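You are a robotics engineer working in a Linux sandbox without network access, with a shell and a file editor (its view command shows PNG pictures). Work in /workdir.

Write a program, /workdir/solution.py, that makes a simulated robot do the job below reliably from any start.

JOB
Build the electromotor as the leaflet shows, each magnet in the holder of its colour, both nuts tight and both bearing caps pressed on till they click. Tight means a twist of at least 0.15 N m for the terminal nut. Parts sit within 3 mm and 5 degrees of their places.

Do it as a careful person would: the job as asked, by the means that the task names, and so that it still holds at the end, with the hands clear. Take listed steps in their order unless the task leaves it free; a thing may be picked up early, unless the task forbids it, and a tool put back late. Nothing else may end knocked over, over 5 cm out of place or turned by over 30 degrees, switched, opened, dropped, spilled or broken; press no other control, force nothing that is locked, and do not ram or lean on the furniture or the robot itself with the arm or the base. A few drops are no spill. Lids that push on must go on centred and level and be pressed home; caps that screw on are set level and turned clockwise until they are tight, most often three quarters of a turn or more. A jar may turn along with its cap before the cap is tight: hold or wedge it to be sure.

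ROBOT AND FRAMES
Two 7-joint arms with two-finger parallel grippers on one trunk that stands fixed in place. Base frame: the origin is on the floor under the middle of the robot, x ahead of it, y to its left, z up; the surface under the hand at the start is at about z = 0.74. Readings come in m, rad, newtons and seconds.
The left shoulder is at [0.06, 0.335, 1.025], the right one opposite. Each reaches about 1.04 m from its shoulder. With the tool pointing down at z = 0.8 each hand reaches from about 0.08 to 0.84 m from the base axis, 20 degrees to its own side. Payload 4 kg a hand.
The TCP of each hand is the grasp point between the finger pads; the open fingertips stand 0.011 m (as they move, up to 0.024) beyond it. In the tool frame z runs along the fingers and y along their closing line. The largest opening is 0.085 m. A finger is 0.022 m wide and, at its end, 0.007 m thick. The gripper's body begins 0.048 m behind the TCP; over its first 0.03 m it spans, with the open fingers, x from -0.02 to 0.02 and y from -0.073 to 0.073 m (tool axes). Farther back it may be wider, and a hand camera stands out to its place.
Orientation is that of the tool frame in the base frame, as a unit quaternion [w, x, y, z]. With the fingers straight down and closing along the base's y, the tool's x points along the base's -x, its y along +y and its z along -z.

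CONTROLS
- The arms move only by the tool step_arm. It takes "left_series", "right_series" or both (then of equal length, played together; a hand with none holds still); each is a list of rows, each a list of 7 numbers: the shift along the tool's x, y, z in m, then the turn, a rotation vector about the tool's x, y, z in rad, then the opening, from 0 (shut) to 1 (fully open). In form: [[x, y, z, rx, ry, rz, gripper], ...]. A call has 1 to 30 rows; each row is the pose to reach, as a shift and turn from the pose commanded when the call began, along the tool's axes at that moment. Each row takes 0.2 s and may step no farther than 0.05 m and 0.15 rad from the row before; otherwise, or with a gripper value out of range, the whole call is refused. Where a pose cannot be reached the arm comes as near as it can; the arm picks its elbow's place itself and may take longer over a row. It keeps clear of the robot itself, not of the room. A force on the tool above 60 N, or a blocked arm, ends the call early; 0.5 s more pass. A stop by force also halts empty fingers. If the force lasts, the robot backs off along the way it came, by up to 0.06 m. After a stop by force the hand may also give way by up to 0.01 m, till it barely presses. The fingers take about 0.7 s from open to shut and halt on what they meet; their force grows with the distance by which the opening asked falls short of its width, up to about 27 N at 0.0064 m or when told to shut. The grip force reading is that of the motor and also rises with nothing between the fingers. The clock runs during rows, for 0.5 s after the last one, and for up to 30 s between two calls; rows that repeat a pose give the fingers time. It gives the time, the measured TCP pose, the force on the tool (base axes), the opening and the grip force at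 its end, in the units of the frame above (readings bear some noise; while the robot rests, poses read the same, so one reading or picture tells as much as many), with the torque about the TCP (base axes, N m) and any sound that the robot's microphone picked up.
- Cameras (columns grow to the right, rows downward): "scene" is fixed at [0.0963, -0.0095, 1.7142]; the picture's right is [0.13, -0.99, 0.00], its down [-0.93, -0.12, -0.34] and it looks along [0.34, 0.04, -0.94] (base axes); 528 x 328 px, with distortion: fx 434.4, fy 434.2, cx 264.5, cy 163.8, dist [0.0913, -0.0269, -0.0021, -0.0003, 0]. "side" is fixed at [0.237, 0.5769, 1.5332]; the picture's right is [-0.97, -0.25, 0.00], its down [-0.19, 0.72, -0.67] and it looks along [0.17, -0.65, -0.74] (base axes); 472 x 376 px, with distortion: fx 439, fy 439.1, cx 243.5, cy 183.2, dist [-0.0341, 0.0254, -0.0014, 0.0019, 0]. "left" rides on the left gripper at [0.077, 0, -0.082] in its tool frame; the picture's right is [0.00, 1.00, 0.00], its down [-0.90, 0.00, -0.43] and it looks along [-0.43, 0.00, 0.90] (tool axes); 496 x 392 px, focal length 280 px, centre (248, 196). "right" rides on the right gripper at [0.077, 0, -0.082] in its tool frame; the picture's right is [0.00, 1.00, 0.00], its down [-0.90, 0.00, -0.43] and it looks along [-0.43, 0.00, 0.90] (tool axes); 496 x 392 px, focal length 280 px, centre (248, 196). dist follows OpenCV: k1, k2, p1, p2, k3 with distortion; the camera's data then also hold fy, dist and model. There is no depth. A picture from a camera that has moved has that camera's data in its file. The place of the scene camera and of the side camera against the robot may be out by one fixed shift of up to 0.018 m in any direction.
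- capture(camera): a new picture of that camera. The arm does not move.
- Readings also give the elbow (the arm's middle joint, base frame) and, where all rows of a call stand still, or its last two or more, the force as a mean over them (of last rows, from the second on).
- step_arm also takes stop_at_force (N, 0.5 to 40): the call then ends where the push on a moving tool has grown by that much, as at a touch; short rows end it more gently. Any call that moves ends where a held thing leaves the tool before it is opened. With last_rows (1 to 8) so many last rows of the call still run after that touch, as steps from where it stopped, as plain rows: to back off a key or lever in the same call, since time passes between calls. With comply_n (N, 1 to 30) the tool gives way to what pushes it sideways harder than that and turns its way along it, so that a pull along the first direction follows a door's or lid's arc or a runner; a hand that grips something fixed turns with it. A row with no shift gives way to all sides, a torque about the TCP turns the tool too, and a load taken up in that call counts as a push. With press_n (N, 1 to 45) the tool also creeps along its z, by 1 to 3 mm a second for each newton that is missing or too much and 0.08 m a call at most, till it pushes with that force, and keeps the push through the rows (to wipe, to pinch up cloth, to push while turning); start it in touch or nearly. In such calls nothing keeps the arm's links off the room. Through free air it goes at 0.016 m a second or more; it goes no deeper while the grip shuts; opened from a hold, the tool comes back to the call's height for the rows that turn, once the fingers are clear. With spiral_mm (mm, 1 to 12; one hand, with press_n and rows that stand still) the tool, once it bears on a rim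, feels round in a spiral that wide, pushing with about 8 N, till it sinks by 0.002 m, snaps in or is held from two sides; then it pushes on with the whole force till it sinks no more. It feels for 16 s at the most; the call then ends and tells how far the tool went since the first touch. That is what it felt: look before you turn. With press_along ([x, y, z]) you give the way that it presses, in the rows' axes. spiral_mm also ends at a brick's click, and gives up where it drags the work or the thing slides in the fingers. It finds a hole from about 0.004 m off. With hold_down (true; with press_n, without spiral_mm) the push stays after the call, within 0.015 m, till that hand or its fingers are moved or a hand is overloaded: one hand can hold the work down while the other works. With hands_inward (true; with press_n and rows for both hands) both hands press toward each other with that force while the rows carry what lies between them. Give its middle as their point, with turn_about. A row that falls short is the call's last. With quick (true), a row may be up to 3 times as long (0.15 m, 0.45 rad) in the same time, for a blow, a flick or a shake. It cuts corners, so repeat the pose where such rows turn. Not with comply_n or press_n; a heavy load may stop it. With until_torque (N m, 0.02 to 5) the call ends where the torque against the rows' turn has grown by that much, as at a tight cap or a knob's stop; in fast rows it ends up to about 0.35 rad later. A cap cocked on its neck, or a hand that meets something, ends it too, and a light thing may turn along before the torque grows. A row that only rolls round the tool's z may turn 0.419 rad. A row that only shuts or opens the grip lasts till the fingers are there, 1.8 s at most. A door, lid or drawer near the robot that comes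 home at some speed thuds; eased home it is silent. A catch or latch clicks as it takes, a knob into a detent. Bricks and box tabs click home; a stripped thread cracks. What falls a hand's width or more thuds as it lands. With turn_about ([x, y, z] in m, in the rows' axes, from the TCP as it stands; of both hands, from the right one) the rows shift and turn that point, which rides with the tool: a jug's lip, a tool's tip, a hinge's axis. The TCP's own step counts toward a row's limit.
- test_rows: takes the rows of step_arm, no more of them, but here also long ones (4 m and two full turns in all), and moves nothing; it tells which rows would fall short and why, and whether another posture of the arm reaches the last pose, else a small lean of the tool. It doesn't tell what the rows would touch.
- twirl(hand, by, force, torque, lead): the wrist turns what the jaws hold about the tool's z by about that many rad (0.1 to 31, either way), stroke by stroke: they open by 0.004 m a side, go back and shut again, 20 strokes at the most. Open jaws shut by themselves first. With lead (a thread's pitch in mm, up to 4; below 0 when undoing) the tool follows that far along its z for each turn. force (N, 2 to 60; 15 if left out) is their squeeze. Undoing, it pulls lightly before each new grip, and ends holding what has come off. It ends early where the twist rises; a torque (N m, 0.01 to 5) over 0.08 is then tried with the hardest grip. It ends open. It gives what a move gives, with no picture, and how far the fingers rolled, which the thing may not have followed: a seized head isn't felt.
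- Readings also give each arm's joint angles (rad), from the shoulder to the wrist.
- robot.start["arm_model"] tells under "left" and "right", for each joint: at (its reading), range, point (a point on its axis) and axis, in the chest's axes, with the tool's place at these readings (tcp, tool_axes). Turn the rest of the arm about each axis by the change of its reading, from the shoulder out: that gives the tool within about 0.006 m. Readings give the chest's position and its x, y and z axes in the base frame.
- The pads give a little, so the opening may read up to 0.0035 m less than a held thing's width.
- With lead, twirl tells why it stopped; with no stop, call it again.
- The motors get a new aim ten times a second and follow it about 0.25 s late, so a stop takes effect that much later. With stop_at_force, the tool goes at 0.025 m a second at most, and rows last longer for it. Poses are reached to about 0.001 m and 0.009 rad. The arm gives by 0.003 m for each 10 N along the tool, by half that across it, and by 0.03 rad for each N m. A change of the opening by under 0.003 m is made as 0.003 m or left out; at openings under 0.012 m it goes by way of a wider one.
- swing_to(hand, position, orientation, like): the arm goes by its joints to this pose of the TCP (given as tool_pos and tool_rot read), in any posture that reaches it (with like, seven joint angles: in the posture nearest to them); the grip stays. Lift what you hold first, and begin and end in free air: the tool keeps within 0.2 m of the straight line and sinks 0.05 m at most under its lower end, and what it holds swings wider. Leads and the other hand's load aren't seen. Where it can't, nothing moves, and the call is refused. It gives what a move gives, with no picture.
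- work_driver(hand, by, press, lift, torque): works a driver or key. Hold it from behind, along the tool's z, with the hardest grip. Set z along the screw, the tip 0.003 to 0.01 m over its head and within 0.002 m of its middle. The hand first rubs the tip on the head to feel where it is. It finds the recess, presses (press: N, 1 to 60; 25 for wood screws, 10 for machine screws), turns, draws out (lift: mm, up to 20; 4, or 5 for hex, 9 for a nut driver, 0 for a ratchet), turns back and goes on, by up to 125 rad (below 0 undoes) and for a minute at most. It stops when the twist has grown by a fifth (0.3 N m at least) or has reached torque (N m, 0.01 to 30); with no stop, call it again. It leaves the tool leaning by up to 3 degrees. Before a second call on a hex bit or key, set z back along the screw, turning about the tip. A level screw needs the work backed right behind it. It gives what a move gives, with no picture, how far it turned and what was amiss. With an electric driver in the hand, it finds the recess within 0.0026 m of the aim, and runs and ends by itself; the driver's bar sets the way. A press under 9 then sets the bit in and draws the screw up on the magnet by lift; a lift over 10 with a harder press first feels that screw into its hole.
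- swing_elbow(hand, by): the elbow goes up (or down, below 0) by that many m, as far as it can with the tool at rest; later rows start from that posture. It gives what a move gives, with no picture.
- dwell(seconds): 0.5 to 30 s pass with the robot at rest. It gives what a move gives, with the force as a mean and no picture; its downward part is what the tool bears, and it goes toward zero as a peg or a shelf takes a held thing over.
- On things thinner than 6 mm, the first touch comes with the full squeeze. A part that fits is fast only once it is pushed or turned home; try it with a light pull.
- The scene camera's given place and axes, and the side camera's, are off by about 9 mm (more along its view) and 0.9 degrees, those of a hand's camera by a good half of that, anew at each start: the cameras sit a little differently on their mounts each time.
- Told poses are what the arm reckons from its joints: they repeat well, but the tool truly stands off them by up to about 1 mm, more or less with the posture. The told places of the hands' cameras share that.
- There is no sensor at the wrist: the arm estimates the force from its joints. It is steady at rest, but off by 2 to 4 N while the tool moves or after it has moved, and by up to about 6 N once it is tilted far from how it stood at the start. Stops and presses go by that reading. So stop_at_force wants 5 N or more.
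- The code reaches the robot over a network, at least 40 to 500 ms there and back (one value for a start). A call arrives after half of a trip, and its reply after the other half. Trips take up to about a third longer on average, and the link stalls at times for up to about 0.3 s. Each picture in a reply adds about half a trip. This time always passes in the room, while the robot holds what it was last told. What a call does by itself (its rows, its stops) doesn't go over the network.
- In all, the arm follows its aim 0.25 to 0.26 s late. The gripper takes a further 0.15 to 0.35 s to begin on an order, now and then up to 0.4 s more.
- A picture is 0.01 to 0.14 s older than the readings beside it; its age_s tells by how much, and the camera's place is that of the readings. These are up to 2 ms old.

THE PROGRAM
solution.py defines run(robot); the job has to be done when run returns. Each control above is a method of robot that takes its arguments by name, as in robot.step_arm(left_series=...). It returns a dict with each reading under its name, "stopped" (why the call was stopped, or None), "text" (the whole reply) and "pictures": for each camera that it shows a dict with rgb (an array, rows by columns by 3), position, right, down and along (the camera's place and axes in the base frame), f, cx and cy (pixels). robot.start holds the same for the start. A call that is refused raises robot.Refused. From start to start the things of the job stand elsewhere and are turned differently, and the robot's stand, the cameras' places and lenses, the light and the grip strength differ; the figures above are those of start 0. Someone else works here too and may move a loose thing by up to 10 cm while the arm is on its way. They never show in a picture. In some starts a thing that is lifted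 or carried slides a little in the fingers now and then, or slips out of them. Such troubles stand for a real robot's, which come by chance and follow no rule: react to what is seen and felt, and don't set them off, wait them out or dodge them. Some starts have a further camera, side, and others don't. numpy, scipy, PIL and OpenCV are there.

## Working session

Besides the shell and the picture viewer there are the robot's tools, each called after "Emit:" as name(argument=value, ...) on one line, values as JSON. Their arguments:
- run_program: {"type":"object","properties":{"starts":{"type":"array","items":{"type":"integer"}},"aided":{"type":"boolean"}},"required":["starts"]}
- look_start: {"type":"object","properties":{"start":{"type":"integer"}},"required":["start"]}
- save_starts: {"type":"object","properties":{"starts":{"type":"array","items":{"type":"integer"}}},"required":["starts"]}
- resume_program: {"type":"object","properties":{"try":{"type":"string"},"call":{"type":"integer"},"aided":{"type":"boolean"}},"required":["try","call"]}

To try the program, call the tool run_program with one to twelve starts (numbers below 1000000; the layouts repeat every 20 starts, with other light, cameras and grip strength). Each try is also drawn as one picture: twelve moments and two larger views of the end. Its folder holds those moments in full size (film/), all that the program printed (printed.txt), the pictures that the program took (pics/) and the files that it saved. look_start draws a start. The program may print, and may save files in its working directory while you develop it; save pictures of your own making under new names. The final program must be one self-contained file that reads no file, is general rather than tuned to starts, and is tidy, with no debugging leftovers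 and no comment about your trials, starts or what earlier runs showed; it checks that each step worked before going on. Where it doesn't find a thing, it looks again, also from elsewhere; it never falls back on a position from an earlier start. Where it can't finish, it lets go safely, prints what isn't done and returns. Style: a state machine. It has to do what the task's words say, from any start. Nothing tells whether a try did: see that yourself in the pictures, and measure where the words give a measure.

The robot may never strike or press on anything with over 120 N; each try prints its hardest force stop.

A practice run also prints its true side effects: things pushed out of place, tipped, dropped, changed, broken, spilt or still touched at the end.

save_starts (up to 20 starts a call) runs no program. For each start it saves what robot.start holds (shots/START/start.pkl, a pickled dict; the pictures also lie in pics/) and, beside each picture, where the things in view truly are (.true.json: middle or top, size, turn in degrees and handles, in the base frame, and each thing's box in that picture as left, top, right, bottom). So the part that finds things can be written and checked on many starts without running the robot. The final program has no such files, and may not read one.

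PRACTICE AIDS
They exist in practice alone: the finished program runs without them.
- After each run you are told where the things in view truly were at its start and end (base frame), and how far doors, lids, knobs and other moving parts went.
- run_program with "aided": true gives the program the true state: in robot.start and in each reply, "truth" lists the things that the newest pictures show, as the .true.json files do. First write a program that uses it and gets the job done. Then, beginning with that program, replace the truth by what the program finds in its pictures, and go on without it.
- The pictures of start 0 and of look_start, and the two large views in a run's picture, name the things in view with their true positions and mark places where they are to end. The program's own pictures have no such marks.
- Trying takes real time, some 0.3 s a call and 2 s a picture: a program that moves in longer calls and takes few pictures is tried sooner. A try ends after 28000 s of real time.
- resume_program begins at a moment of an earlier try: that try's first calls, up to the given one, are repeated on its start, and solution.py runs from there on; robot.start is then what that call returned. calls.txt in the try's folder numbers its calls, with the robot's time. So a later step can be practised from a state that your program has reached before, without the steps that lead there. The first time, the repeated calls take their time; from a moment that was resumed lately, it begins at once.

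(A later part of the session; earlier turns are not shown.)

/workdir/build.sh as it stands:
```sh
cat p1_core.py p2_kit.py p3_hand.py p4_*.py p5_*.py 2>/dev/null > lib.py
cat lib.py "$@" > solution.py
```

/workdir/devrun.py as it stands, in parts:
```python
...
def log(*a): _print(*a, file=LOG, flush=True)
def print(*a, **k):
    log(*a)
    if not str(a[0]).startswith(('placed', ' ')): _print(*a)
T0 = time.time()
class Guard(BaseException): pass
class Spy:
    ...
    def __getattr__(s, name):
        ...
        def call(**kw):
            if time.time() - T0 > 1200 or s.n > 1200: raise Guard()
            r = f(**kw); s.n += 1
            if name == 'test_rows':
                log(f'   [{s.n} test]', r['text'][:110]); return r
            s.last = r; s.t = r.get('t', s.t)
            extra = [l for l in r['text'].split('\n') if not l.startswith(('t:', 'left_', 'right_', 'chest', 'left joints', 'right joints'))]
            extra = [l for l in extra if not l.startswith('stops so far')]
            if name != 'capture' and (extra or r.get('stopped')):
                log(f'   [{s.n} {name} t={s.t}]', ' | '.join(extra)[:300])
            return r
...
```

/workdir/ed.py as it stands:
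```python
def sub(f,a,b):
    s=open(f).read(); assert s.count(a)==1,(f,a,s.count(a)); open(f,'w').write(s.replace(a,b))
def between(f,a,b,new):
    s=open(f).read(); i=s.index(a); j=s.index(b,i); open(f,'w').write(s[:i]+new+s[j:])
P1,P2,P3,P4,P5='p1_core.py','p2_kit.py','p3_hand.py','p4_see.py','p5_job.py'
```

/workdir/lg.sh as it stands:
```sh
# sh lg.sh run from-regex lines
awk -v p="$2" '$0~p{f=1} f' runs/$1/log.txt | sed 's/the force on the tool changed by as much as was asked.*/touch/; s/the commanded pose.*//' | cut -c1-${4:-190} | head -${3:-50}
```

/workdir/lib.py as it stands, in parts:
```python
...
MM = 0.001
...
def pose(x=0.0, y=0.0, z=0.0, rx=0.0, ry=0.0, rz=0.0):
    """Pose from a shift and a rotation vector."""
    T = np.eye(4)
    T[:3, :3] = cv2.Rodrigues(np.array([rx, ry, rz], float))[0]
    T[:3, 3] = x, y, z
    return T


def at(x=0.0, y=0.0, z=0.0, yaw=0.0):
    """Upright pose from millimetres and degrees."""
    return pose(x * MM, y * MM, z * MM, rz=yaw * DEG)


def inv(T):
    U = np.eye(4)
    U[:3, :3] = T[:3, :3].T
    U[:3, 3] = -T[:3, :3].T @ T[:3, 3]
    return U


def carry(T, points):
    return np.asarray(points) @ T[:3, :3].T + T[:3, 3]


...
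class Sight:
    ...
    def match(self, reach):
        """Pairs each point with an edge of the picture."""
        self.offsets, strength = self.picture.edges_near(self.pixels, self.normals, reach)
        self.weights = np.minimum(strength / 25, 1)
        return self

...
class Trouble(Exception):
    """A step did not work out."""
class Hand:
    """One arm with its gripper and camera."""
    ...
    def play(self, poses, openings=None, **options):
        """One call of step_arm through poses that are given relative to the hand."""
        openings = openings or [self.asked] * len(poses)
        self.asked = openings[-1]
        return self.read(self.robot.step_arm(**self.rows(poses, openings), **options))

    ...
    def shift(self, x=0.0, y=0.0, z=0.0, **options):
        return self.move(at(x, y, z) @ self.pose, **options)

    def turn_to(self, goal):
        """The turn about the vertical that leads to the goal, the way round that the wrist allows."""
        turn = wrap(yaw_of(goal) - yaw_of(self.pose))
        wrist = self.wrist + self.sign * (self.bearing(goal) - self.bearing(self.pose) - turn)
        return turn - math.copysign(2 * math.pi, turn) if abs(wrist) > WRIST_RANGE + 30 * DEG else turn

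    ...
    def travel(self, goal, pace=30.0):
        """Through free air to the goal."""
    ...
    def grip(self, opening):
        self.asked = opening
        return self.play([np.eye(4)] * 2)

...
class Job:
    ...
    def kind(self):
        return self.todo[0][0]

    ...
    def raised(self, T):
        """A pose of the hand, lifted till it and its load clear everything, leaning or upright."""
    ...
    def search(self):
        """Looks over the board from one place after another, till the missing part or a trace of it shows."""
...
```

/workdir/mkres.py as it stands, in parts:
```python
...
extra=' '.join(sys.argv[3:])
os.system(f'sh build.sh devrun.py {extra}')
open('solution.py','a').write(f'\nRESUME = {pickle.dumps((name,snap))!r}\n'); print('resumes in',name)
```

Emit:
run_program(starts=[0,1,3,20], aided=true)

```text
start 0: the program ran to its end; ended at 697 s after 277 calls; force stops 0; side effects: none; picture: runs/024_start0/film.png
truly, at the start (base frame, m): bearing post middle [0.34, 0.27, 0.789], turned -90.0 degrees; bearing post middle [0.34, 0.205, 0.789], turned -90.0 degrees; wound armature middle [0.51, -0.173, 0.787], turned 0.0 degrees; red magnet block middle [0.49, 0.275, 0.785], turned -90.0 degrees; blue magnet block middle [0.49, 0.2, 0.785], turned -90.0 degrees; brush holder middle [0.394, -0.115, 0.79], turned -90.0 degrees; brush holder middle [0.394, -0.17, 0.79], turned -90.0 degrees; bearing cap middle [0.41, 0.27, 0.772], turned -90.0 degrees; bearing cap middle [0.41, 0.205, 0.772], turned -90.0 degrees; terminal nut middle [0.33, -0.23, 0.772], turned -90.0 degrees; terminal nut middle [0.395, -0.23, 0.772], turned -90.0 degrees; electromotor leaflet middle [0.727, -0.065, 0.873], turned -97.0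 degrees; motor base middle [0.42, 0.035, 0.786], turned -90.0 degrees; electromotor board middle [0.425, 0.025, 0.765], turned -90.0 degrees
truly, at the end (base frame, m): bearing post middle [0.421, 0.09, 0.805], turned -90.0 degrees; bearing post middle [0.42, -0.023, 0.805], turned -90.0 degrees; wound armature middle [0.421, 0.037, 0.819], turned 0.0 degrees; red magnet block middle [0.394, 0.045, 0.815], turned -90.0 degrees; blue magnet block middle [0.446, 0.045, 0.815], turned -91.0 degrees; brush holder middle [0.39, -0.003, 0.806], turned -90.0 degrees; brush holder middle [0.451, -0.003, 0.806], turned 90.0 degrees; bearing cap middle [0.421, 0.09, 0.832], turned -90.0 degrees; bearing cap middle [0.42, -0.023, 0.832], turned -90.0 degrees; terminal nut middle [0.464, -0.003, 0.8], turned -176.0 degrees; terminal nut middle [0.376, -0.003, 0.8], turned -116.0 degrees; motor base middle [0.42, 0.035, 0.786], turned -90.0 degrees; electromotor board middle [0.425, 0.025, 0.765], turned -90.0 degrees; electromotor leaflet middle [0.727, -0.065, 0.873], turned -97.0 degrees
robot time 696.6 real 400 calls 277

start 1: the program ran to its end; ended at 652 s after 288 calls; force stops 0; side effects: none; picture: runs/024_start1/film.png
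truly, at the start (base frame, m): bearing post middle [0.39, 0.17, 0.789], turned -90.0 degrees; bearing post middle [0.39, 0.105, 0.789], turned -90.0 degrees; wound armature middle [0.56, -0.273, 0.787], turned 0.0 degrees; red magnet block middle [0.54, 0.175, 0.785], turned -90.0 degrees; blue magnet block middle [0.54, 0.1, 0.785], turned -90.0 degrees; brush holder middle [0.444, -0.215, 0.79], turned -90.0 degrees; brush holder middle [0.444, -0.27, 0.79], turned -90.0 degrees; bearing cap middle [0.46, 0.17, 0.772], turned -90.0 degrees; bearing cap middle [0.46, 0.105, 0.772], turned -90.0 degrees; terminal nut middle [0.38, -0.33, 0.772], turned -90.0 degrees; terminal nut middle [0.445, -0.33, 0.772], turned -90.0 degrees; motor base middle [0.47, -0.065, 0.786], turned -90.0 degrees; electromotor board middle [0.475, -0.075, 0.765], turned -90.0 degrees
truly, at the end (base frame, m): bearing post middle [0.47, -0.01, 0.805], turned -90.0 degrees; bearing post middle [0.471, -0.123, 0.805], turned -90.0 degrees; wound armature middle [0.47, -0.063, 0.819], turned 0.0 degrees; red magnet block middle [0.444, -0.055, 0.815], turned -89.0 degrees; blue magnet block middle [0.496, -0.055, 0.815], turned -90.0 degrees; brush holder middle [0.44, -0.104, 0.806], turned -89.0 degrees; brush holder middle [0.5, -0.102, 0.806], turned 91.0 degrees; bearing cap middle [0.47, -0.01, 0.832], turned -90.0 degrees; bearing cap middle [0.471, -0.123, 0.832], turned -90.0 degrees; terminal nut middle [0.514, -0.103, 0.8], turned -147.0 degrees; terminal nut middle [0.426, -0.103, 0.8], turned -89.0 degrees; motor base middle [0.47, -0.065, 0.786], turned -90.0 degrees; electromotor board middle [0.475, -0.075, 0.765], turned -90.0 degrees; electromotor leaflet middle [0.793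, -0.076, 0.873], turned -105.0 degrees
slid [-0.3  0.  -2.4 -0.  -0.6  0.1]
robot time 651.7 real 400 calls 288

start 3: the program ran to its end; ended at 666 s after 276 calls; force stops 0; side effects: none; picture: runs/024_start3/film.png
truly, at the start (base frame, m): bearing post middle [0.34, 0.27, 0.789], turned -90.0 degrees; bearing post middle [0.34, 0.205, 0.789], turned -90.0 degrees; wound armature middle [0.51, -0.173, 0.787], turned 0.0 degrees; red magnet block middle [0.49, 0.275, 0.785], turned -90.0 degrees; blue magnet block middle [0.49, 0.2, 0.785], turned -90.0 degrees; brush holder middle [0.394, -0.115, 0.79], turned -90.0 degrees; brush holder middle [0.394, -0.17, 0.79], turned -90.0 degrees; bearing cap middle [0.41, 0.27, 0.772], turned -90.0 degrees; bearing cap middle [0.41, 0.205, 0.772], turned -90.0 degrees; terminal nut middle [0.33, -0.23, 0.772], turned -90.0 degrees; terminal nut middle [0.395, -0.23, 0.772], turned -90.0 degrees; electromotor leaflet middle [0.732, 0.142, 0.873], turned -101.0 degrees; motor base middle [0.42, 0.035, 0.786], turned -90.0 degrees; electromotor board middle [0.425, 0.025, 0.765], turned -90.0 degrees
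truly, at the end (base frame, m): bearing post middle [0.42, 0.09, 0.805], turned -90.0 degrees; bearing post middle [0.42, -0.023, 0.805], turned -90.0 degrees; wound armature middle [0.42, 0.037, 0.819], turned 0.0 degrees; red magnet block middle [0.394, 0.045, 0.815], turned -90.0 degrees; blue magnet block middle [0.446, 0.045, 0.815], turned -90.0 degrees; brush holder middle [0.39, -0.004, 0.806], turned -89.0 degrees; brush holder middle [0.45, -0.003, 0.806], turned 91.0 degrees; bearing cap middle [0.42, 0.09, 0.832], turned -90.0 degrees; bearing cap middle [0.42, -0.023, 0.832], turned -90.0 degrees; terminal nut middle [0.464, -0.003, 0.8], turned -158.0 degrees; terminal nut middle [0.376, -0.003, 0.8], turned -99.0 degrees; motor base middle [0.42, 0.035, 0.786], turned -90.0 degrees; electromotor board middle [0.425, 0.025, 0.765], turned -90.0 degrees; electromotor leaflet middle [0.732, 0.142, 0.873], turned -101.0 degrees
robot time 666.1 real 407 calls 276

start 20: the program ran to its end; ended at 678 s after 279 calls; force stops 0; side effects: none; picture: runs/024_start20/film.png
truly, at the start (base frame, m): bearing post middle [0.34, 0.27, 0.789], turned -90.0 degrees; bearing post middle [0.34, 0.205, 0.789], turned -90.0 degrees; wound armature middle [0.51, -0.173, 0.787], turned 0.0 degrees; red magnet block middle [0.49, 0.275, 0.785], turned -90.0 degrees; blue magnet block middle [0.49, 0.2, 0.785], turned -90.0 degrees; brush holder middle [0.394, -0.115, 0.79], turned -90.0 degrees; brush holder middle [0.394, -0.17, 0.79], turned -90.0 degrees; bearing cap middle [0.41, 0.27, 0.772], turned -90.0 degrees; bearing cap middle [0.41, 0.205, 0.772], turned -90.0 degrees; terminal nut middle [0.33, -0.23, 0.772], turned -90.0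 degrees; terminal nut middle [0.395, -0.23, 0.772], turned -90.0 degrees; motor base middle [0.42, 0.035, 0.786], turned -90.0 degrees; electromotor board middle [0.425, 0.025, 0.765], turned -90.0 degrees; electromotor leaflet middle [0.727, -0.065, 0.873], turned -97.0 degrees
truly, at the end (base frame, m): bearing post middle [0.42, 0.09, 0.805], turned -90.0 degrees; bearing post middle [0.421, -0.023, 0.805], turned -90.0 degrees; wound armature middle [0.421, 0.036, 0.819], turned 0.0 degrees; red magnet block middle [0.394, 0.045, 0.815], turned -90.0 degrees; blue magnet block middle [0.446, 0.045, 0.815], turned -90.0 degrees; brush holder middle [0.39, -0.003, 0.806], turned -91.0 degrees; brush holder middle [0.45, -0.003, 0.806], turned 91.0 degrees; bearing cap middle [0.42, 0.09, 0.832], turned -90.0 degrees; bearing cap middle [0.421, -0.023, 0.832], turned -90.0 degrees; terminal nut middle [0.464, -0.003, 0.8], turned 166.0 degrees; terminal nut middle [0.376, -0.003, 0.8], turned -119.0 degrees; motor base middle [0.42, 0.035, 0.786], turned -90.0 degrees; electromotor board middle [0.425, 0.025, 0.765], turned -90.0 degrees; electromotor leaflet middle [0.727, -0.065, 0.873], turned -97.0 degrees
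slid [-0.1  0.1 -3.2 -0.2  0.8 -0.6]
robot time 677.4 real 407 calls 279
```

```bash
cd /workdir && python3 an.py 024 && cp p5_job.py p5_job.v4.bak && for r in runs/024*; do echo $r; grep -E "^(search|examine|recover|set_down)" $r/log.txt | cut -c1-150; done; grep seen runs/024_start0/log.txt | cut -c1-330 | head -24
```

```text
024_start0 11 placed; max z 1.4 tilt 3.1 minsup 0.61 | 
024_start1 11 placed; max z 0.8 tilt 1.7 minsup 0.62 | bearing cap slid [-0.3  0.  -2.4 -0.  -0.6  0.1] @225
024_start20 11 placed; max z 1.0 tilt 2.9 minsup 0.68 | blue magnet slid [-0.1  0.1 -3.2 -0.2  0.8 -0.6] @266
024_start3 11 placed; max z 1.0 tilt 2.2 minsup 0.66 | 
runs/024_start0
runs/024_start1
examine call 101 t=172.2 terminal nut right [ -24.3 -265.2  112.    -0.1    0.  -165. ] open 40.1 wrist -14
runs/024_start20
runs/024_start3
     seen mature t0 [90, -210, 22] -0 s0.65; al nut t0 [-25, -265, 7] 15 s0.87; al nut t0 [-89, -265, 7] -1 s0.94; holder t0 [-26, -205, 25] -1 s0.62; holder t0 [-26, -150, 25] -1 s0.53
     seen magnet t0 [71, 165, 20] 1 s0.78; ng cap t0 [-9, 170, 7] 1 s0.91; ng cap t0 [-9, 235, 7] -180 s0.93; g post t0 [-79, 170, 24] -0 s0.75; magnet t0 [71, 241, 20] 3 s0.67; g post t0 [-79, 235, 24] 179 s0.59
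     seen ng cap t0 [-9, 235, 7] 0 s0.91; ng cap t0 [-9, 170, 7] 1 s0.91; g post t0 [-79, 235, 24] 0 s0.75; g post t0 [-79, 171, 24] 180 s0.81
     seen ng cap t0 [-9, 171, 7] 1 s0.94; ng cap t0 [-9, 235, 7] 1 s0.76; g post t0 [-79, 235, 24] 0 s0.83
     seen al nut t0 [-27, -266, 7] 13 s0.95; al nut t0 [-92, -265, 7] 15 s0.96; holder t0 [-28, -206, 25] 0 s0.59; holder t0 [-27, -151, 25] -0 s0.65
     seen al nut t0 [-25, -265, 7] 15 s0.95; holder t0 [-26, -205, 25] -0 s0.64; al nut t0 [-90, -265, 7] 15 s0.88
     seen al nut t0 [-24, -265, 7] -1 s0.96; al nut t0 [-89, -265, 7] -0 s0.93
     seen al nut t0 [-87, -266, 7] -2 s0.95
     seen mature t0 [92, -209, 22] -0 s0.68
     seen magnet t0 [68, 167, 20] 2 s0.81; ng cap t0 [-12, 171, 7] 1 s0.91; ng cap t0 [-13, 235, 7] 180 s0.95; magnet t0 [67, 237, 20] 167 s0.30
     seen magnet t0 [70, 166, 20] 0 s0.70; magnet t0 [70, 241, 20] 2 s0.78; ng cap t0 [-11, 235, 7] 1 s0.88
     seen magnet t0 [69, 165, 20] 3 s0.83; magnet t0 [68, 241, 20] 1 s0.73
     seen magnet t0 [69, 165, 20] 1 s0.71
```

View /workdir/runs/024_start0/film.png

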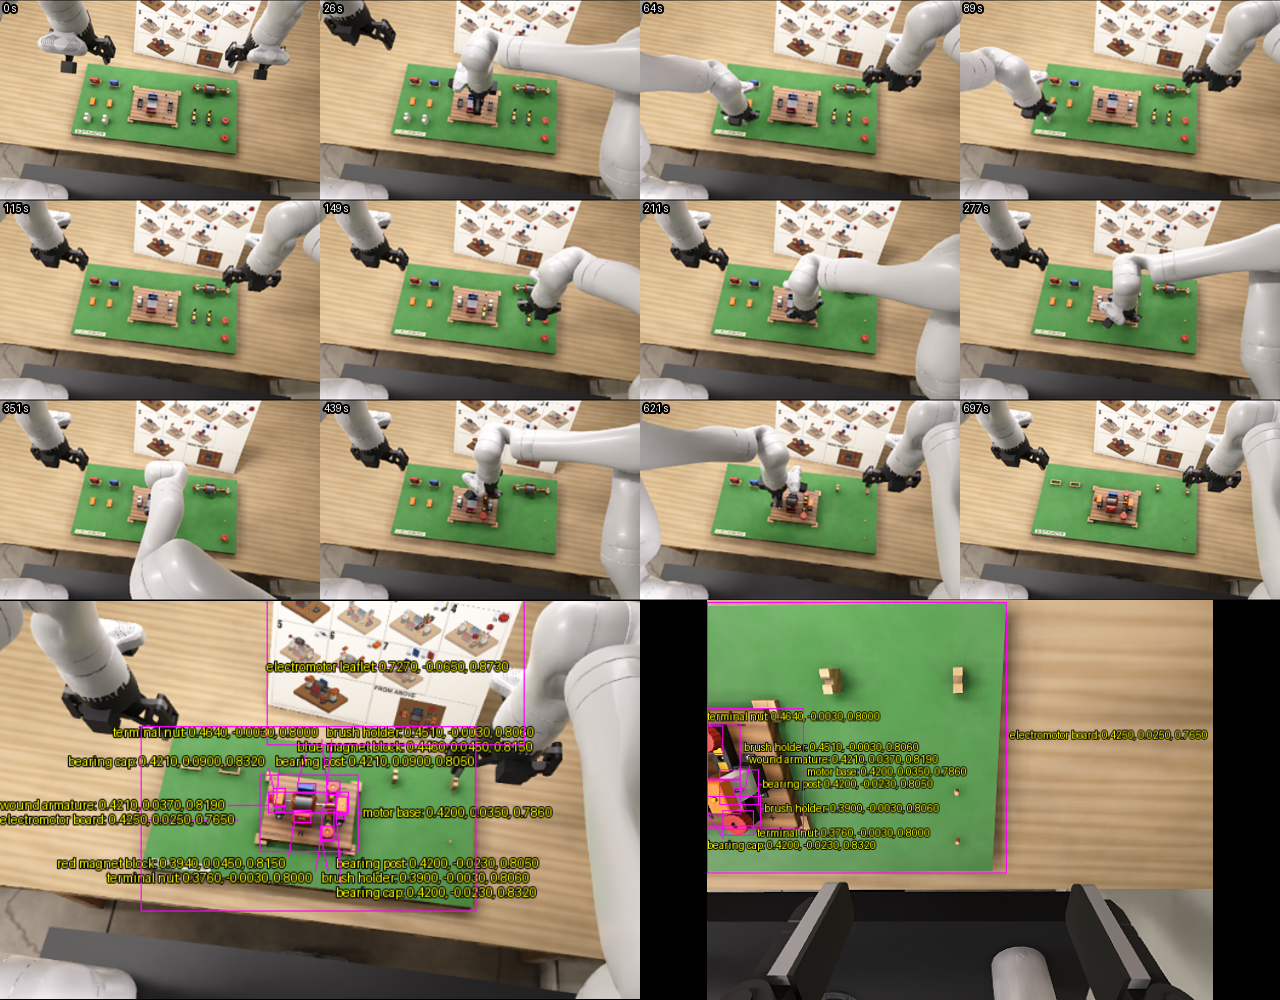

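```bash
cd /workdir && python3 - <<'E'
from ed import *
sub('devrun.py',"if time.time() - T0 > 1200 or s.n > 1200: raise Guard()","if time.time() - T0 > LIMIT or s.n > LIMIT: raise Guard()")
sub('devrun.py',"T0 = time.time()","T0 = time.time(); LIMIT = 1200; QUIET = ('placed', ' ')")
sub('devrun.py',"startswith(('placed', ' '))","startswith(QUIET)")
E
cat > x4.py <<'E'

# injected drops
LIMIT = 2400; QUIET = ('placed', ' ', 'trouble', 'slid', 'DROP'); RNG = None; DROPPED = set(); CHANCE = 0.45; ONLY = None; SEED = 0
def truth_of(job):
    word = {'red magnet': 'red mag', 'blue magnet': 'blue mag'}.get(job.kind.name, job.kind.name)
    return [((carry(inv(job.base), np.array(t['centre'])) / MM).round().astype(int).tolist(), t.get('tilt')) for t in job.robot.last.get('truth') or [] if word in t['name']]
def hook(job, name):
    global RNG
    if RNG is None: RNG = np.random.default_rng(SEED + int(abs(job.robot.start['pictures']['scene']['position'][0]) * 1e6 + job.robot.start['pictures']['scene']['rgb'].sum()) % 100000)
    if name != 'align' or len(job.todo) in DROPPED or job.held is None: return None
    DROPPED.add(len(job.todo))
    if RNG.random() > CHANCE or ONLY and job.kind not in ONLY: return None
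    hand = job.hand
    a = job.raised(hand.pose); c = at(z=job.kind.lead + 10) @ job.base @ job.seat @ inv(job.held); b = job.raised(c)
    u = RNG.random(); f = RNG.uniform(0.15, 1)
    def mix(p, q): 
        T = pose(rz=f * hand.turn_to(q)) @ p; T[:3, 3] = p[:3, 3] + f * (q[:3, 3] - p[:3, 3]); return T
    if u < 0.4: where = 'lift'; hand.travel(mix(hand.pose, a))
    elif u < 0.85: where = 'transit'; hand.travel(a); hand.travel(mix(a, b))
    else: where = 'seat'; hand.travel(a); hand.travel(b); hand.travel(mix(b, c))
    print('DROP', job.kind.name, where, round(f, 2), (carry(inv(job.base), carry(hand.pose @ job.held, job.kind.shape.middle)) / MM).round())
    kick = pose(rx=RNG.normal(0, .04), ry=RNG.normal(0, .08))
    hand.play([kick] * 3, [job.width + 12] * 3)
    hand.shift(z=25); hand.grip(0)
    raise Trouble('injected drop')
HOOK = hook
_look2 = Hand.look
def look(self):
    p = _look2(self)
    if JOB.base is not None and JOB.todo and JOB.tries and JOB.held is None: log('     truth', truth_of(JOB))
    return p
Hand.look = look
E
cat > an2.py <<'E'
# summary of recoveries
import sys,glob,re
AB=dict(search='S',examine='E',grasp='G',set_down='D',approach='A',align='L',insert='I',screw='w',tighten='T',click='C',release='R',recover='!',choose='')
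for run in sorted(sum([glob.glob('runs/'+a+'*') for a in sys.argv[1:]],[])):
    print(run[5:]); cur=None; out=[]; step=[]; kind=''; first=None
    def flush():
        s=''.join(step)
        if any(c in s for c in ('!','S','E','D')) : print('  ',kind,'@%s'%first,s[:420])
    for l in open(run+'/log.txt'):
        m=re.match(r'(\w+) call (\d+) t=\S+ (.*?) ?(left|right) ',l)
        if m:
            if m[1]=='choose' and step and step[-1]=='R': flush(); step=[]; first=None
            if first is None: first=m[2]; kind=m[3]
            if AB.get(m[1]): step.append(AB[m[1]])
        elif l.startswith('DROP'): step.append('<'+' '.join(l.split()[2:]).replace('. ',' ').replace('[ ','[').split(' ',1)[-1 if l.split()[1]!='armature' else 0]+'>') if 0 else step.append('<'+re.search(r'(lift|transit|seat)',l)[1]+'>')
        elif l.startswith('trouble') and 'injected' not in l: step.append('('+l[9:].strip()[:48]+')')
        elif 'solved' in l: step.append('{'+re.sub(r'[\. ]+',' ',l.split('solved')[1].split('from')[0]).strip().replace('[ ','[').replace(' ]',']')+' '+l.split('tilt')[1].strip()+'}')
        elif l.startswith('     pinch'): step.append('p'+re.search(r'put up (-?\d)',l)[1])
        elif l.startswith(('not done','no ','Traceback')): step.append(' ##'+l.strip()[:30]) if '##' not in ''.join(step) else 0
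    flush()
E
sh build.sh devrun.py x4.py
```

```text
(no output)
```

Emit:
run_program(starts=[0,1,2,4,5,6], aided=true)

```text
start 0: the program ran to its end; ended at 858 s after 343 calls; force stops 0; side effects: none; picture: runs/025_start0/film.png
truly, at the start (base frame, m): bearing post middle [0.34, 0.27, 0.789], turned -90.0 degrees; bearing post middle [0.34, 0.205, 0.789], turned -90.0 degrees; wound armature middle [0.51, -0.173, 0.787], turned 0.0 degrees; red magnet block middle [0.49, 0.275, 0.785], turned -90.0 degrees; blue magnet block middle [0.49, 0.2, 0.785], turned -90.0 degrees; brush holder middle [0.394, -0.115, 0.79], turned -90.0 degrees; brush holder middle [0.394, -0.17, 0.79], turned -90.0 degrees; bearing cap middle [0.41, 0.27, 0.772], turned -90.0 degrees; bearing cap middle [0.41, 0.205, 0.772], turned -90.0 degrees; terminal nut middle [0.33, -0.23, 0.772], turned -90.0 degrees; terminal nut middle [0.395, -0.23, 0.772], turned -90.0 degrees; electromotor leaflet middle [0.727, -0.065, 0.873], turned -97.0 degrees; motor base middle [0.42, 0.035, 0.786], turned -90.0 degrees; electromotor board middle [0.425, 0.025, 0.765], turned -90.0 degrees
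truly, at the end (base frame, m): bearing post middle [0.42, 0.09, 0.805], turned 90.0 degrees; bearing post middle [0.42, -0.023, 0.805], turned -90.0 degrees; wound armature middle [0.421, 0.037, 0.819], turned 0.0 degrees; red magnet block middle [0.394, 0.045, 0.815], turned -90.0 degrees; blue magnet block middle [0.446, 0.045, 0.815], turned -90.0 degrees; brush holder middle [0.39, -0.003, 0.806], turned -90.0 degrees; brush holder middle [0.45, -0.003, 0.806], turned 90.0 degrees; bearing cap middle [0.42, 0.09, 0.832], turned -90.0 degrees; bearing cap middle [0.42, -0.023, 0.832], turned -90.0 degrees; terminal nut middle [0.464, -0.003, 0.8], turned -160.0 degrees; terminal nut middle [0.376, -0.003, 0.8], turned -117.0 degrees; motor base middle [0.42, 0.035, 0.786], turned -90.0 degrees; electromotor board middle [0.425, 0.025, 0.765], turned -90.0 degrees; electromotor leaflet middle [0.727, -0.065, 0.873], turned -97.0 degrees
robot time 857.4 real 498 calls 343

start 1: the program ran to its end; ended at 805 s after 373 calls; force stops 0; side effects: none; picture: runs/025_start1/film.png
truly, at the start (base frame, m): bearing post middle [0.39, 0.17, 0.789], turned -90.0 degrees; bearing post middle [0.39, 0.105, 0.789], turned -90.0 degrees; wound armature middle [0.56, -0.273, 0.787], turned 0.0 degrees; red magnet block middle [0.54, 0.175, 0.785], turned -90.0 degrees; blue magnet block middle [0.54, 0.1, 0.785], turned -90.0 degrees; brush holder middle [0.444, -0.215, 0.79], turned -90.0 degrees; brush holder middle [0.444, -0.27, 0.79], turned -90.0 degrees; bearing cap middle [0.46, 0.17, 0.772], turned -90.0 degrees; bearing cap middle [0.46, 0.105, 0.772], turned -90.0 degrees; terminal nut middle [0.38, -0.33, 0.772], turned -90.0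 degrees; terminal nut middle [0.445, -0.33, 0.772], turned -90.0 degrees; motor base middle [0.47, -0.065, 0.786], turned -90.0 degrees; electromotor board middle [0.475, -0.075, 0.765], turned -90.0 degrees
truly, at the end (base frame, m): bearing post middle [0.469, -0.009, 0.805], turned -89.0 degrees; bearing post middle [0.471, -0.122, 0.805], turned -89.0 degrees; wound armature middle [0.56, -0.273, 0.787], turned 0.0 degrees; red magnet block middle [0.54, 0.175, 0.785], turned -90.0 degrees; blue magnet block middle [0.54, 0.1, 0.785], turned -90.0 degrees; brush holder middle [0.44, -0.103, 0.806], turned -89.0 degrees; brush holder middle [0.501, -0.102, 0.806], turned 91.0 degrees; bearing cap middle [0.46, 0.17, 0.772], turned -90.0 degrees; bearing cap middle [0.46, 0.105, 0.772], turned -90.0 degrees; terminal nut middle [0.514, -0.102, 0.806], turned -137.0 degrees; terminal nut middle [0.426, -0.103, 0.8], turned -92.0 degrees; motor base middle [0.47, -0.065, 0.786], turned -90.0 degrees; electromotor board middle [0.475, -0.075, 0.765], turned -90.0 degrees; electromotor leaflet middle [0.793, -0.076, 0.873], turned -105.0 degrees
not done: terminal nut
not done: armature
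not done: bearing cap
not done: bearing cap
not done: red magnet
not done: blue magnet
robot time 805.4 real 452 calls 373

start 2: the program ran to its end; ended at 614 s after 239 calls; force stops 0; side effects: none; picture: runs/025_start2/film.png
truly, at the start (base frame, m): bearing post middle [0.39, 0.22, 0.789], turned -90.0 degrees; bearing post middle [0.39, 0.155, 0.789], turned -90.0 degrees; wound armature middle [0.56, -0.223, 0.787], turned 0.0 degrees; red magnet block middle [0.54, 0.225, 0.785], turned -90.0 degrees; blue magnet block middle [0.54, 0.15, 0.785], turned -90.0 degrees; brush holder middle [0.444, -0.165, 0.79], turned -90.0 degrees; brush holder middle [0.444, -0.22, 0.79], turned -90.0 degrees; bearing cap middle [0.46, 0.22, 0.772], turned -90.0 degrees; bearing cap middle [0.46, 0.155, 0.772], turned -90.0 degrees; terminal nut middle [0.38, -0.28, 0.772], turned -90.0 degrees; terminal nut middle [0.445, -0.28, 0.772], turned -90.0 degrees; motor base middle [0.47, -0.015, 0.786], turned -90.0 degrees; electromotor board middle [0.475, -0.025, 0.765], turned -90.0 degrees
truly, at the end (base frame, m): bearing post middle [0.398, 0.109, 0.777], turned -25.0 degrees; bearing post middle [0.47, -0.073, 0.805], turned -89.0 degrees; wound armature middle [0.56, -0.223, 0.787], turned 0.0 degrees; red magnet block middle [0.54, 0.225, 0.785], turned -90.0 degrees; blue magnet block middle [0.54, 0.15, 0.785], turned -90.0 degrees; brush holder middle [0.444, -0.165, 0.79], turned -90.0 degrees; brush holder middle [0.444, -0.22, 0.79], turned -90.0 degrees; bearing cap middle [0.46, 0.22, 0.772], turned -90.0 degrees; bearing cap middle [0.46, 0.155, 0.772], turned -90.0 degrees; terminal nut middle [0.38, -0.28, 0.772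], turned -90.0 degrees; terminal nut middle [0.445, -0.28, 0.772], turned -90.0 degrees; motor base middle [0.47, -0.015, 0.786], turned -90.0 degrees; electromotor board middle [0.475, -0.025, 0.765], turned -90.0 degrees; electromotor leaflet middle [0.785, 0.06, 0.873], turned -100.0 degrees
not done: bearing post
not done: brush holder
not done: brush holder
not done: terminal nut
not done: terminal nut
not done: armature
not done: bearing cap
not done: bearing cap
not done: red magnet
not done: blue magnet
robot time 614.0 real 342 calls 239

start 4: the program ran to its end; ended at 920 s after 367 calls; force stops 0; side effects: none; picture: runs/025_start4/film.png
truly, at the start (base frame, m): bearing post middle [0.44, 0.32, 0.789], turned -90.0 degrees; bearing post middle [0.44, 0.255, 0.789], turned -90.0 degrees; wound armature middle [0.61, -0.123, 0.787], turned 0.0 degrees; red magnet block middle [0.59, 0.325, 0.785], turned -90.0 degrees; blue magnet block middle [0.59, 0.25, 0.785], turned -90.0 degrees; brush holder middle [0.494, -0.065, 0.79], turned -90.0 degrees; brush holder middle [0.494, -0.12, 0.79], turned -90.0 degrees; bearing cap middle [0.51, 0.32, 0.772], turned -90.0 degrees; bearing cap middle [0.51, 0.255, 0.772], turned -90.0 degrees; terminal nut middle [0.43, -0.18, 0.772], turned -90.0 degrees; terminal nut middle [0.495, -0.18, 0.772], turned -90.0 degrees; motor base middle [0.52, 0.085, 0.786], turned -90.0 degrees; electromotor board middle [0.525, 0.075, 0.765], turned -90.0 degrees
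truly, at the end (base frame, m): bearing post middle [0.521, 0.14, 0.805], turned -90.0 degrees; bearing post middle [0.52, 0.027, 0.805], turned -90.0 degrees; wound armature middle [0.521, 0.088, 0.819], turned 0.0 degrees; red magnet block middle [0.494, 0.095, 0.815], turned -91.0 degrees; blue magnet block middle [0.547, 0.095, 0.815], turned 90.0 degrees; brush holder middle [0.551, 0.047, 0.806], turned 91.0 degrees; brush holder middle [0.49, 0.047, 0.806], turned -89.0 degrees; bearing cap middle [0.521, 0.14, 0.832], turned -90.0 degrees; bearing cap middle [0.52, 0.027, 0.832], turned -90.0 degrees; terminal nut middle [0.564, 0.047, 0.8], turned -159.0 degrees; terminal nut middle [0.476, 0.048, 0.8], turned -98.0 degrees; motor base middle [0.52, 0.085, 0.786], turned -90.0 degrees; electromotor board middle [0.525, 0.075, 0.765], turned -90.0 degrees; electromotor leaflet middle [0.812, 0.033, 0.873], turned -87.0 degrees
robot time 920.2 real 542 calls 367

start 5: the program ran to its end; ended at 679 s after 281 calls; force stops 0; side effects: none; picture: runs/025_start5/film.png
truly, at the start (base frame, m): bearing post middle [0.34, 0.22, 0.789], turned -90.0 degrees; bearing post middle [0.34, 0.155, 0.789], turned -90.0 degrees; wound armature middle [0.51, -0.223, 0.787], turned 0.0 degrees; red magnet block middle [0.49, 0.225, 0.785], turned -90.0 degrees; blue magnet block middle [0.49, 0.15, 0.785], turned -90.0 degrees; brush holder middle [0.394, -0.165, 0.79], turned -90.0 degrees; brush holder middle [0.394, -0.22, 0.79], turned -90.0 degrees; bearing cap middle [0.41, 0.22, 0.772], turned -90.0 degrees; bearing cap middle [0.41, 0.155, 0.772], turned -90.0 degrees; terminal nut middle [0.33, -0.28, 0.772], turned -90.0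 degrees; terminal nut middle [0.395, -0.28, 0.772], turned -90.0 degrees; motor base middle [0.42, -0.015, 0.786], turned -90.0 degrees; electromotor board middle [0.425, -0.025, 0.765], turned -90.0 degrees; electromotor leaflet middle [0.704, 0.101, 0.873], turned -93.0 degrees
truly, at the end (base frame, m): bearing post middle [0.419, 0.04, 0.805], turned -90.0 degrees; bearing post middle [0.42, -0.073, 0.805], turned -90.0 degrees; wound armature middle [0.42, -0.013, 0.819], turned 0.0 degrees; red magnet block middle [0.49, 0.225, 0.785], turned -90.0 degrees; blue magnet block middle [0.49, 0.15, 0.785], turned -90.0 degrees; brush holder middle [0.39, -0.054, 0.806], turned -87.0 degrees; brush holder middle [0.45, -0.053, 0.806], turned 91.0 degrees; bearing cap middle [0.41, 0.22, 0.772], turned -90.0 degrees; bearing cap middle [0.41, 0.155, 0.772], turned -90.0 degrees; terminal nut middle [0.464, -0.053, 0.8], turned -153.0 degrees; terminal nut middle [0.376, -0.053, 0.8], turned -87.0 degrees; electromotor leaflet middle [0.704, 0.101, 0.873], turned -93.0 degrees; motor base middle [0.42, -0.015, 0.786], turned -90.0 degrees; electromotor board middle [0.425, -0.025, 0.765], turned -90.0 degrees
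not done: armature
not done: bearing cap
not done: bearing cap
not done: red magnet
not done: blue magnet
robot time 678.8 real 373 calls 281

start 6: the program ran to its end; ended at 754 s after 333 calls; force stops 0; side effects: none; picture: runs/025_start6/film.png
truly, at the start (base frame, m): bearing post middle [0.34, 0.27, 0.789], turned -90.0 degrees; bearing post middle [0.34, 0.205, 0.789], turned -90.0 degrees; wound armature middle [0.51, -0.173, 0.787], turned 0.0 degrees; red magnet block middle [0.49, 0.275, 0.785], turned -90.0 degrees; blue magnet block middle [0.49, 0.2, 0.785], turned -90.0 degrees; brush holder middle [0.394, -0.115, 0.79], turned -90.0 degrees; brush holder middle [0.394, -0.17, 0.79], turned -90.0 degrees; bearing cap middle [0.41, 0.27, 0.772], turned -90.0 degrees; bearing cap middle [0.41, 0.205, 0.772], turned -90.0 degrees; terminal nut middle [0.33, -0.23, 0.772], turned -90.0 degrees; terminal nut middle [0.395, -0.23, 0.772], turned -90.0 degrees; motor base middle [0.42, 0.035, 0.786], turned -90.0 degrees; electromotor board middle [0.425, 0.025, 0.765], turned -90.0 degrees; electromotor leaflet middle [0.7, 0.084, 0.873], turned -91.0 degrees
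truly, at the end (base frame, m): bearing post middle [0.421, 0.09, 0.805], turned -90.0 degrees; bearing post middle [0.42, -0.023, 0.805], turned -90.0 degrees; wound armature middle [0.421, 0.036, 0.819], turned 0.0 degrees; red magnet block middle [0.395, 0.045, 0.815], turned -91.0 degrees; blue magnet block middle [0.447, 0.045, 0.815], turned -90.0 degrees; brush holder middle [0.39, -0.003, 0.806], turned -90.0 degrees; brush holder middle [0.451, -0.003, 0.806], turned 90.0 degrees; bearing cap middle [0.421, 0.09, 0.832], turned -90.0 degrees; bearing cap middle [0.42, -0.023, 0.832], turned -90.0 degrees; terminal nut middle [0.464, -0.003, 0.8], turned -169.0 degrees; terminal nut middle [0.376, -0.003, 0.8], turned -116.0 degrees; motor base middle [0.42, 0.035, 0.786], turned -90.0 degrees; electromotor board middle [0.425, 0.025, 0.765], turned -90.0 degrees; electromotor leaflet middle [0.7, 0.084, 0.873], turned -91.0 degrees
robot time 754.0 real 454 calls 333
```

```bash
cd /workdir && python3 an2.py 025
```

```text
025_start0
   bearing post @42 AGL<transit>!SE{[-22 134 7] 90 s0.79}p1GDE{[-69 191 24] 0 s0.78}GLIR
   bearing cap @271 AGL<transit>!SE{[-9 177 7] 0 s0.89}GLICR
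025_start1
   bearing post @0 AGL<lift>!SE{[-80 170 24] 0 s0.81}GLIR
   brush holder @96 AGL<seat>!SE{[-25 -280 -5] 90 s0.04}SE{[-100 -272 -0] 123 s0.06}SE{[23 -41 53] 24 s0.47}p1GD(the right arm was stopped: stopped in row 11 (ri)!SE{[42 -224 25] 0 s0.78}GLIR
   terminal nut @184 AGL<transit>!SE{[-36 -75 24] 180 s0.91}p0GDE{[-68 -159 12] 90 s0.78}p1GDE{[-70 -159 7] 0 s0.90}GLIwTR
   terminal nut @307 AGL<seat>!SE(the right arm can't reach its goal)!E(the right arm can't reach its goal)!E(the right arm can't reach its goal)!E(the right arm can't reach its goal)!E(the right arm can't reach its goal)!E(the right arm can't reach its goal)!E(the right arm can't reach its goal)!E(the right arm can't reach its goal)!E(the right arm can't reach its goal)!E(the right arm can't reach its goal)!E(the right arm can't reach i
025_start2
   bearing post @42 AGL<seat>!SE{[-72 124 12] 90 s0.78}p1G(the bearing post is not between the fingers)!E{[-72 124 12] 90 s0.78}p1G(the bearing post is not between the fingers)!E{[-72 124 12] 90 s0.77}p1G(the bearing post is not between the fingers)!E{[-72 124 12] 90 s0.77}p1G(the bearing post is not between the fingers)!E{[-72 124 12] 90 s0.77}p1G(the bearing post is not between the fingers)!E{[-72 124 12] 90 s0.79}p1G(the bearing post
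025_start4
   brush holder @58 AGL<transit>!E{[-28 -204 25] 0 s0.63}GLIR
   brush holder @93 E{[-28 -123 25] 0 s0.76}GL<lift>!SE{[-27 -122 26] 0 s0.79}GLIR
   blue magnet @302 AGL<transit>!SE{[51 139 15] 90 s0.95}p1GDE{[-70 250 20] 0 s0.88}GLIR
025_start5
   brush holder @76 AGL<transit>!SE{[-1 -119 25] 0 s0.79}GLIR
   armature @210 AGL<seat>!SE(the right arm can't reach its goal)!E(the right arm can't reach its goal)!E(the right arm can't reach its goal)!E(the right arm can't reach its goal)!E(the right arm can't reach its goal)!E(the right arm can't reach its goal)!E(the right arm can't reach its goal)!E(the right arm can't reach its goal)!E(the right arm can't reach its goal)!E(the right arm can't reach its goal)!E(the right arm can't reach i
025_start6
   bearing post @42 AGL<transit>!SE{[-43 152 23] 0 s0.73}GLIR
   brush holder @78 AGL<lift>!SE{[-26 -150 26] 0 s0.82}GLIR
   terminal nut @182 E{[-89 -265 7] 0 s0.91}GLIwTR
   bearing cap @271 E{[40 -176 108] 143 s0.06}AGLICR
```

```bash
cd /workdir && sh lg.sh 025_start1 "^DROP terminal nut seat" 26 260; echo; sh lg.sh 025_start5 "^DROP armature" 24 260; echo;  sh lg.sh 025_start2 "^DROP" 40 220
```

```text
DROP terminal nut seat 0.3 [ 43. -38.  76.]
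trouble: injected drop
recover call 320 t=682.6 terminal nut right [ 44.6 -38.7 125.7   1.1  -0.2 149.6] open 0.0 wrist -17
choose call 321 t=683.7 terminal nut right [ 44.6 -38.7 125.7   1.1  -0.2 149.6] open 0.0 wrist -17
search call 321 t=683.7 terminal nut right [ 44.6 -38.7 125.7   1.1  -0.2 149.6] open 0.0 wrist -17
   [323 shot 92]
     truth [([44, -38, 41], 0), ([-44, -38, 35], 0)]
     seen ng cap t0 [-9, 170, 7] 0 s0.92; al nut t0 [39, -38, 23] -2 s0.47
choose call 323 t=685.3 terminal nut right [  25.   -38.   200.2   -0.1    0.2 -179.9] open 85.1 wrist 6
examine call 323 t=685.3 terminal nut right [  25.   -38.   200.2   -0.1    0.2 -179.9] open 85.1 wrist 6
   [325 shot 93]
     truth [([44, -38, 41], 0), ([-44, -38, 35], 0)]
   [326 step_arm t=693.7] right hand out of reach, approached as far as the arm can: row 16 (row 16: joint 7 at its end (1 is at the shoulder); short by 0.0 m and 0.087 rad)
trouble: the right arm can't reach its goal
recover call 326 t=693.7 terminal nut right [ 39.1 -38.5 113.    0.3  -0.1 -25.8] open 85.1 wrist -175
choose call 327 t=694.8 terminal nut right [ 39.1 -38.3 113.2   0.3  -0.  -25.6] open 85.1 wrist -175
examine call 327 t=694.8 terminal nut right [ 39.1 -38.3 113.2   0.3  -0.  -25.6] open 85.1 wrist -175
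   [329 shot 94]
     truth [([44, -38, 41], 0), ([-44, -38, 35], 0)]
   [330 step_arm t=703.1] right hand out of reach, approached as far as the arm can: row 16 (row 16: joint 6, 7 at its end (1 is at the shoulder); short by 0.0 m and 0.087 rad)
trouble: the right arm can't reach its goal
recover call 330 t=703.1 terminal nut right [ 38.6 -37.7 112.7  -0.3   0.1 -25.6] open 85.1 wrist -175
choose call 331 t=704.2 terminal nut right [ 38.6 -37.6 112.9  -0.2   0.1 -25.5] open 85.1 wrist -175
examine call 331 t=704.2 terminal nut right [ 38.6 -37.6 112.9  -0.2   0.1 -25.5] open 85.1 wrist -175
   [333 shot 95]
     truth [([44, -38, 41], 0), ([-44, -38, 35], 0)]

DROP armature seat 0.16 [ 1. -1. 95.]
trouble: injected drop
recover call 224 t=547.7 armature right [  0.3  10.7 137.2  -1.3  -0.9 -90.3] open 0.0 wrist 71
choose call 225 t=548.8 armature right [  0.3  10.7 137.2  -1.3  -0.9 -90.3] open 0.0 wrist 71
search call 225 t=548.8 armature right [  0.3  10.7 137.2  -1.3  -0.9 -90.3] open 0.0 wrist 71
   [227 shot 52]
     truth [([0, 3, 55], 90)]
     seen ng cap t0 [-9, 235, 7] 0 s0.85; ng cap t0 [-9, 170, 7] 179 s0.86; magnet t0 [71, 166, 20] -2 s0.63
   [229 shot 53]
     truth [([0, 3, 55], 90)]
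     seen 
   [231 shot 54]
     truth [([0, 3, 55], 90)]
     seen 
choose call 231 t=558.9 armature right [  11.1  -59.5  189.8    0.3    0.  -179.9] open 85.1 wrist 1
examine call 231 t=558.9 armature right [  11.1  -59.5  189.8    0.3    0.  -179.9] open 85.1 wrist 1
   [233 shot 55]
     truth [([0, 3, 55], 90)]
   [234 step_arm t=566.7] right hand out of reach, approached as far as the arm can: row 16 (row 16: joint 6, 7 at its end (1 is at the shoulder); short by 0.002 m and 0.07 rad)
trouble: the right arm can't reach its goal
recover call 234 t=566.7 armature right [ -4.2  31.8 157.9   0.2  -0.2  -8.8] open 85.1 wrist -175
choose call 235 t=567.8 armature right [ -4.2  31.9 158.1   0.2  -0.1  -8.7] open 85.1 wrist -175
examine call 235 t=567.8 armature right [ -4.2  31.9 158.1   0.2  -0.1  -8.7] open 85.1 wrist -175
   [237 shot 56]

DROP bearing post seat 0.46 [-0. 56. 84.]
trouble: injected drop
recover call 55 t=103.1 bearing post left [  -0.1   55.1  131.1   -5.2   -3.8 -177.8] open 0.0 wrist -36
choose call 56 t=104.4 bearing post left [  -0.1   55.1  131.1   -5.2   -3.8 -177.8] open 0.0 wrist -36
search call 56 t=104.4 bearing post left [  -0.1   55.1  131.1   -5.2   -3.8 -177.8] open 0.0 wrist -36
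   [58 shot 20]
     truth [([-72, 123, 12], 90), ([-1, -59, 40], 0)]
     seen ng cap t0 [-10, 236, 7] 179 s0.86; g post t90 [-71, 124, 12] -115 s0.63; ng cap t0 [-10, 171, 7] 0 s0.84; holder t0 [-26, -149, 25] 1 s0.58; magnet t0 [70, 166, 20] -0 s0.66
choose call 58 t=106.1 bearing post left [ -0.3  54.7 199.8   0.5   0.1 179.7] open 85.2 wrist -37
examine call 58 t=106.1 bearing post left [ -0.3  54.7 199.8   0.5   0.1 179.7] open 85.2 wrist -37
   [60 shot 21]
     truth [([-72, 123, 12], 90), ([-1, -59, 40], 0)]
   [63 shot 22]
     truth [([-72, 123, 12], 90), ([-1, -59, 40], 0)]
   [65 shot 23]
     truth [([-72, 123, 12], 90), ([-1, -59, 40], 0)]
     seen g post t90 [-71, 124, 12] 65 s0.70; ng cap t0 [-10, 170, 7] 180 s0.91; ng cap t0 [-10, 235, 7] -0 s0.90
     solved [-72. 124.  12.] from [-71. 124.  12.] tilt 90 s0.78
   [66 test] every row is in reach
     pinch width 12.0 tilt 40 cam -0.64 side 0.00 put up 1 tilt 50 9.8s
grasp call 66 t=124.9 bearing post left [-71.4 123.4 110.9   0.1   0.3 146.3] open 85.2 wrist -9
   [70 shot 24]
     truth [([-72, 123, 12], 90), ([-1, -59, 40], 0)]
     refine grasp part moved [ 0.03  0.01 -0.03  0.01 -0.   -0.  ] 0.59
trouble: the bearing post is not between the fingers
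recover call 70 t=145.7 bearing post left [-69.6 129.5  26.6 -22.4  35.6  62. ] open 20.8 wrist 93
choose call 73 t=151.4 bearing post left [-68.8 129.9 108.4  -0.4   0.   64.9] open 20.8 wrist 57
examine call 73 t=151.4 bearing post left [-68.8 129.9 108.4  -0.4   0.   64.9] open 20.8 wrist 57
   [75 shot 25]
     truth [([-72, 123, 12], 90), ([-1, -59, 40], 0)]
   [78 shot 26]
     truth [([-72, 123, 12], 90), ([-1, -59, 40], 0)]
   [80 shot 27]
     truth [([-72, 123, 12], 90), ([-1, -59, 40], 0)]
     seen g post t90 [-72, 124, 12] 65 s0.71; ng cap t0 [-10, 170, 7] 180 s0.89; ng cap t0 [-10, 235, 7] -0 s0.90
     solved [-72. 124.  12.] from [-72. 124.  12.] tilt 90 s0.78
   [81 test] every row is in reach
     pinch width 12.0 tilt 40 cam -0.64 side 0.00 put up 1 tilt 50 13.1s
grasp call 81 t=166.8 bearing post left [-71.3 123.3 110.5   0.1  -0.2 146.5] open 84.8 wrist -10
   [85 shot 28]
```

```bash
cd /workdir && cat sv2.py && python3 sv2.py 025_start2:24 025_start2:23 025_start1:38 025_start1:39 2; sh lg.sh 025_start1 "^DROP brush" 100 200 | grep -v truth | grep -A32 "tilt 24"
```

```text
# python3 sv2.py run:shot[:x0,y0,x1,y1] ... ncols
from dev import *
ims=[]; C={}
for a in sys.argv[1:-1]:
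    f=a.split(':'); E=C.setdefault(f[0],None) or pickle.load(open(f'runs/{f[0]}/shots.pkl','rb')); C[f[0]]=E
    im=np.ascontiguousarray(E[int(f[1])]['data']['rgb'][...,::-1])
    if len(f)>2: x0,y0,x1,y1=eval(f[2]); im=im[y0:y1,x0:x1]
    sc=min(496/im.shape[1],392/im.shape[0]); im=cv2.resize(im,None,fx=sc,fy=sc,interpolation=cv2.INTER_CUBIC)[:392,:496]
    o=np.zeros((392,496,3),np.uint8); o[:im.shape[0],:im.shape[1]]=im; cv2.putText(o,f[0][-7:]+':'+f[1],(4,16),0,0.55,(255,255,255),2); ims.append(o)
sheet(ims,int(sys.argv[-1]))
     solved [ 23. -41.  53.] from [ 24. -38.  41.] tilt 24 s0.47
   [149 test] every row is in reach
     pinch width 15.8 tilt 22 cam 0.32 side -0.19 put up 1 tilt 40 7.4s
grasp call 149 t=274.8 brush holder right [  24.2  -37.8  145.2    0.1   -0.  -151.9] open 85.1 wrist -28
   [153 shot 53]
     refine grasp part moved [ 0.01  0.06 -0.14  0.1   0.06 -0.27] 0.87
   [155 shot 54]
     refine grasp part moved [-0.22  0.4  -0.   -0.21 -0.11  0.54] 0.82
set_down call 155 t=292.6 brush holder right [  37.8  -42.6   59.4  -29.    15.6 -173.1] open 16.0 wrist -34
   [158 shot 55]
     in hand [-0.11  0.01  0.1 ] [ 0.06  0.01 -0.06] 0.89
   [159 test] every row is in reach
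   [160 step_arm t=300.7] stopped in row 11 (right hand): the held thing left the tool; 
trouble: the right arm was stopped: stopped in row 11 (right hand): the held thing left the tool; 
recover call 160 t=300.7 brush holder right [  28.5 -239.4  128.9    0.2   -0.4  101.4] open 0.0 wrist -94
choose call 161 t=301.7 brush holder right [  28.5 -239.4  129.     0.2   -0.4  101.4] open 0.0 wrist -94
search call 161 t=301.7 brush holder right [  28.5 -239.4  129.     0.2   -0.4  101.4] open 0.0 wrist -94
   [163 shot 56]
     seen holder t0 [42, -224, 25] 117 s0.76; al nut t0 [-25, -264, 7] 0 s0.88; al nut t0 [-90, -264, 7] 16 s0.91; mature t0 [90, -209, 22] -0 s0.73
choose call 163 t=304.6 brush holder right [  25.1 -239.6  200.5   -0.1    0.2  179.8] open 85.1 wrist -23
examine call 163 t=304.6 brush holder right [  25.1 -239.6  200.5   -0.1    0.2  179.8] open 85.1 wrist -23
   [165 shot 57]
   [168 shot 58]
   [170 shot 59]
     seen al nut t0 [-25, -264, 7] 0 s0.94; al nut t0 [-90, -264, 7] 16 s0.95; holder t0 [42, -224, 25] 117 s0.85; mature t0 [90, -209, 22] -0 s0.71
     solved [  42. -224.   25.] from [  42. -224.   25.] tilt 0 s0.78
grasp call 170 t=322.1 brush holder right [  41.4 -223.6  129.     0.2   -0.3 -174.4] open 85.1 wrist -27
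   [173 shot 60]
     refine grasp part moved [ 0.04  0.03 -0.01  0.   -0.   -0.08] 0.93
   [175 shot 61]
     refine grasp part moved [-0.08 -0.09  0.    0.   -0.   -0.03] 0.93
align call 175 t=335.7 brush holder right [  44.8 -230.    27.9   -0.1    0.1  117.6] open 16.0 wrist -87
   [179 shot 62]
```

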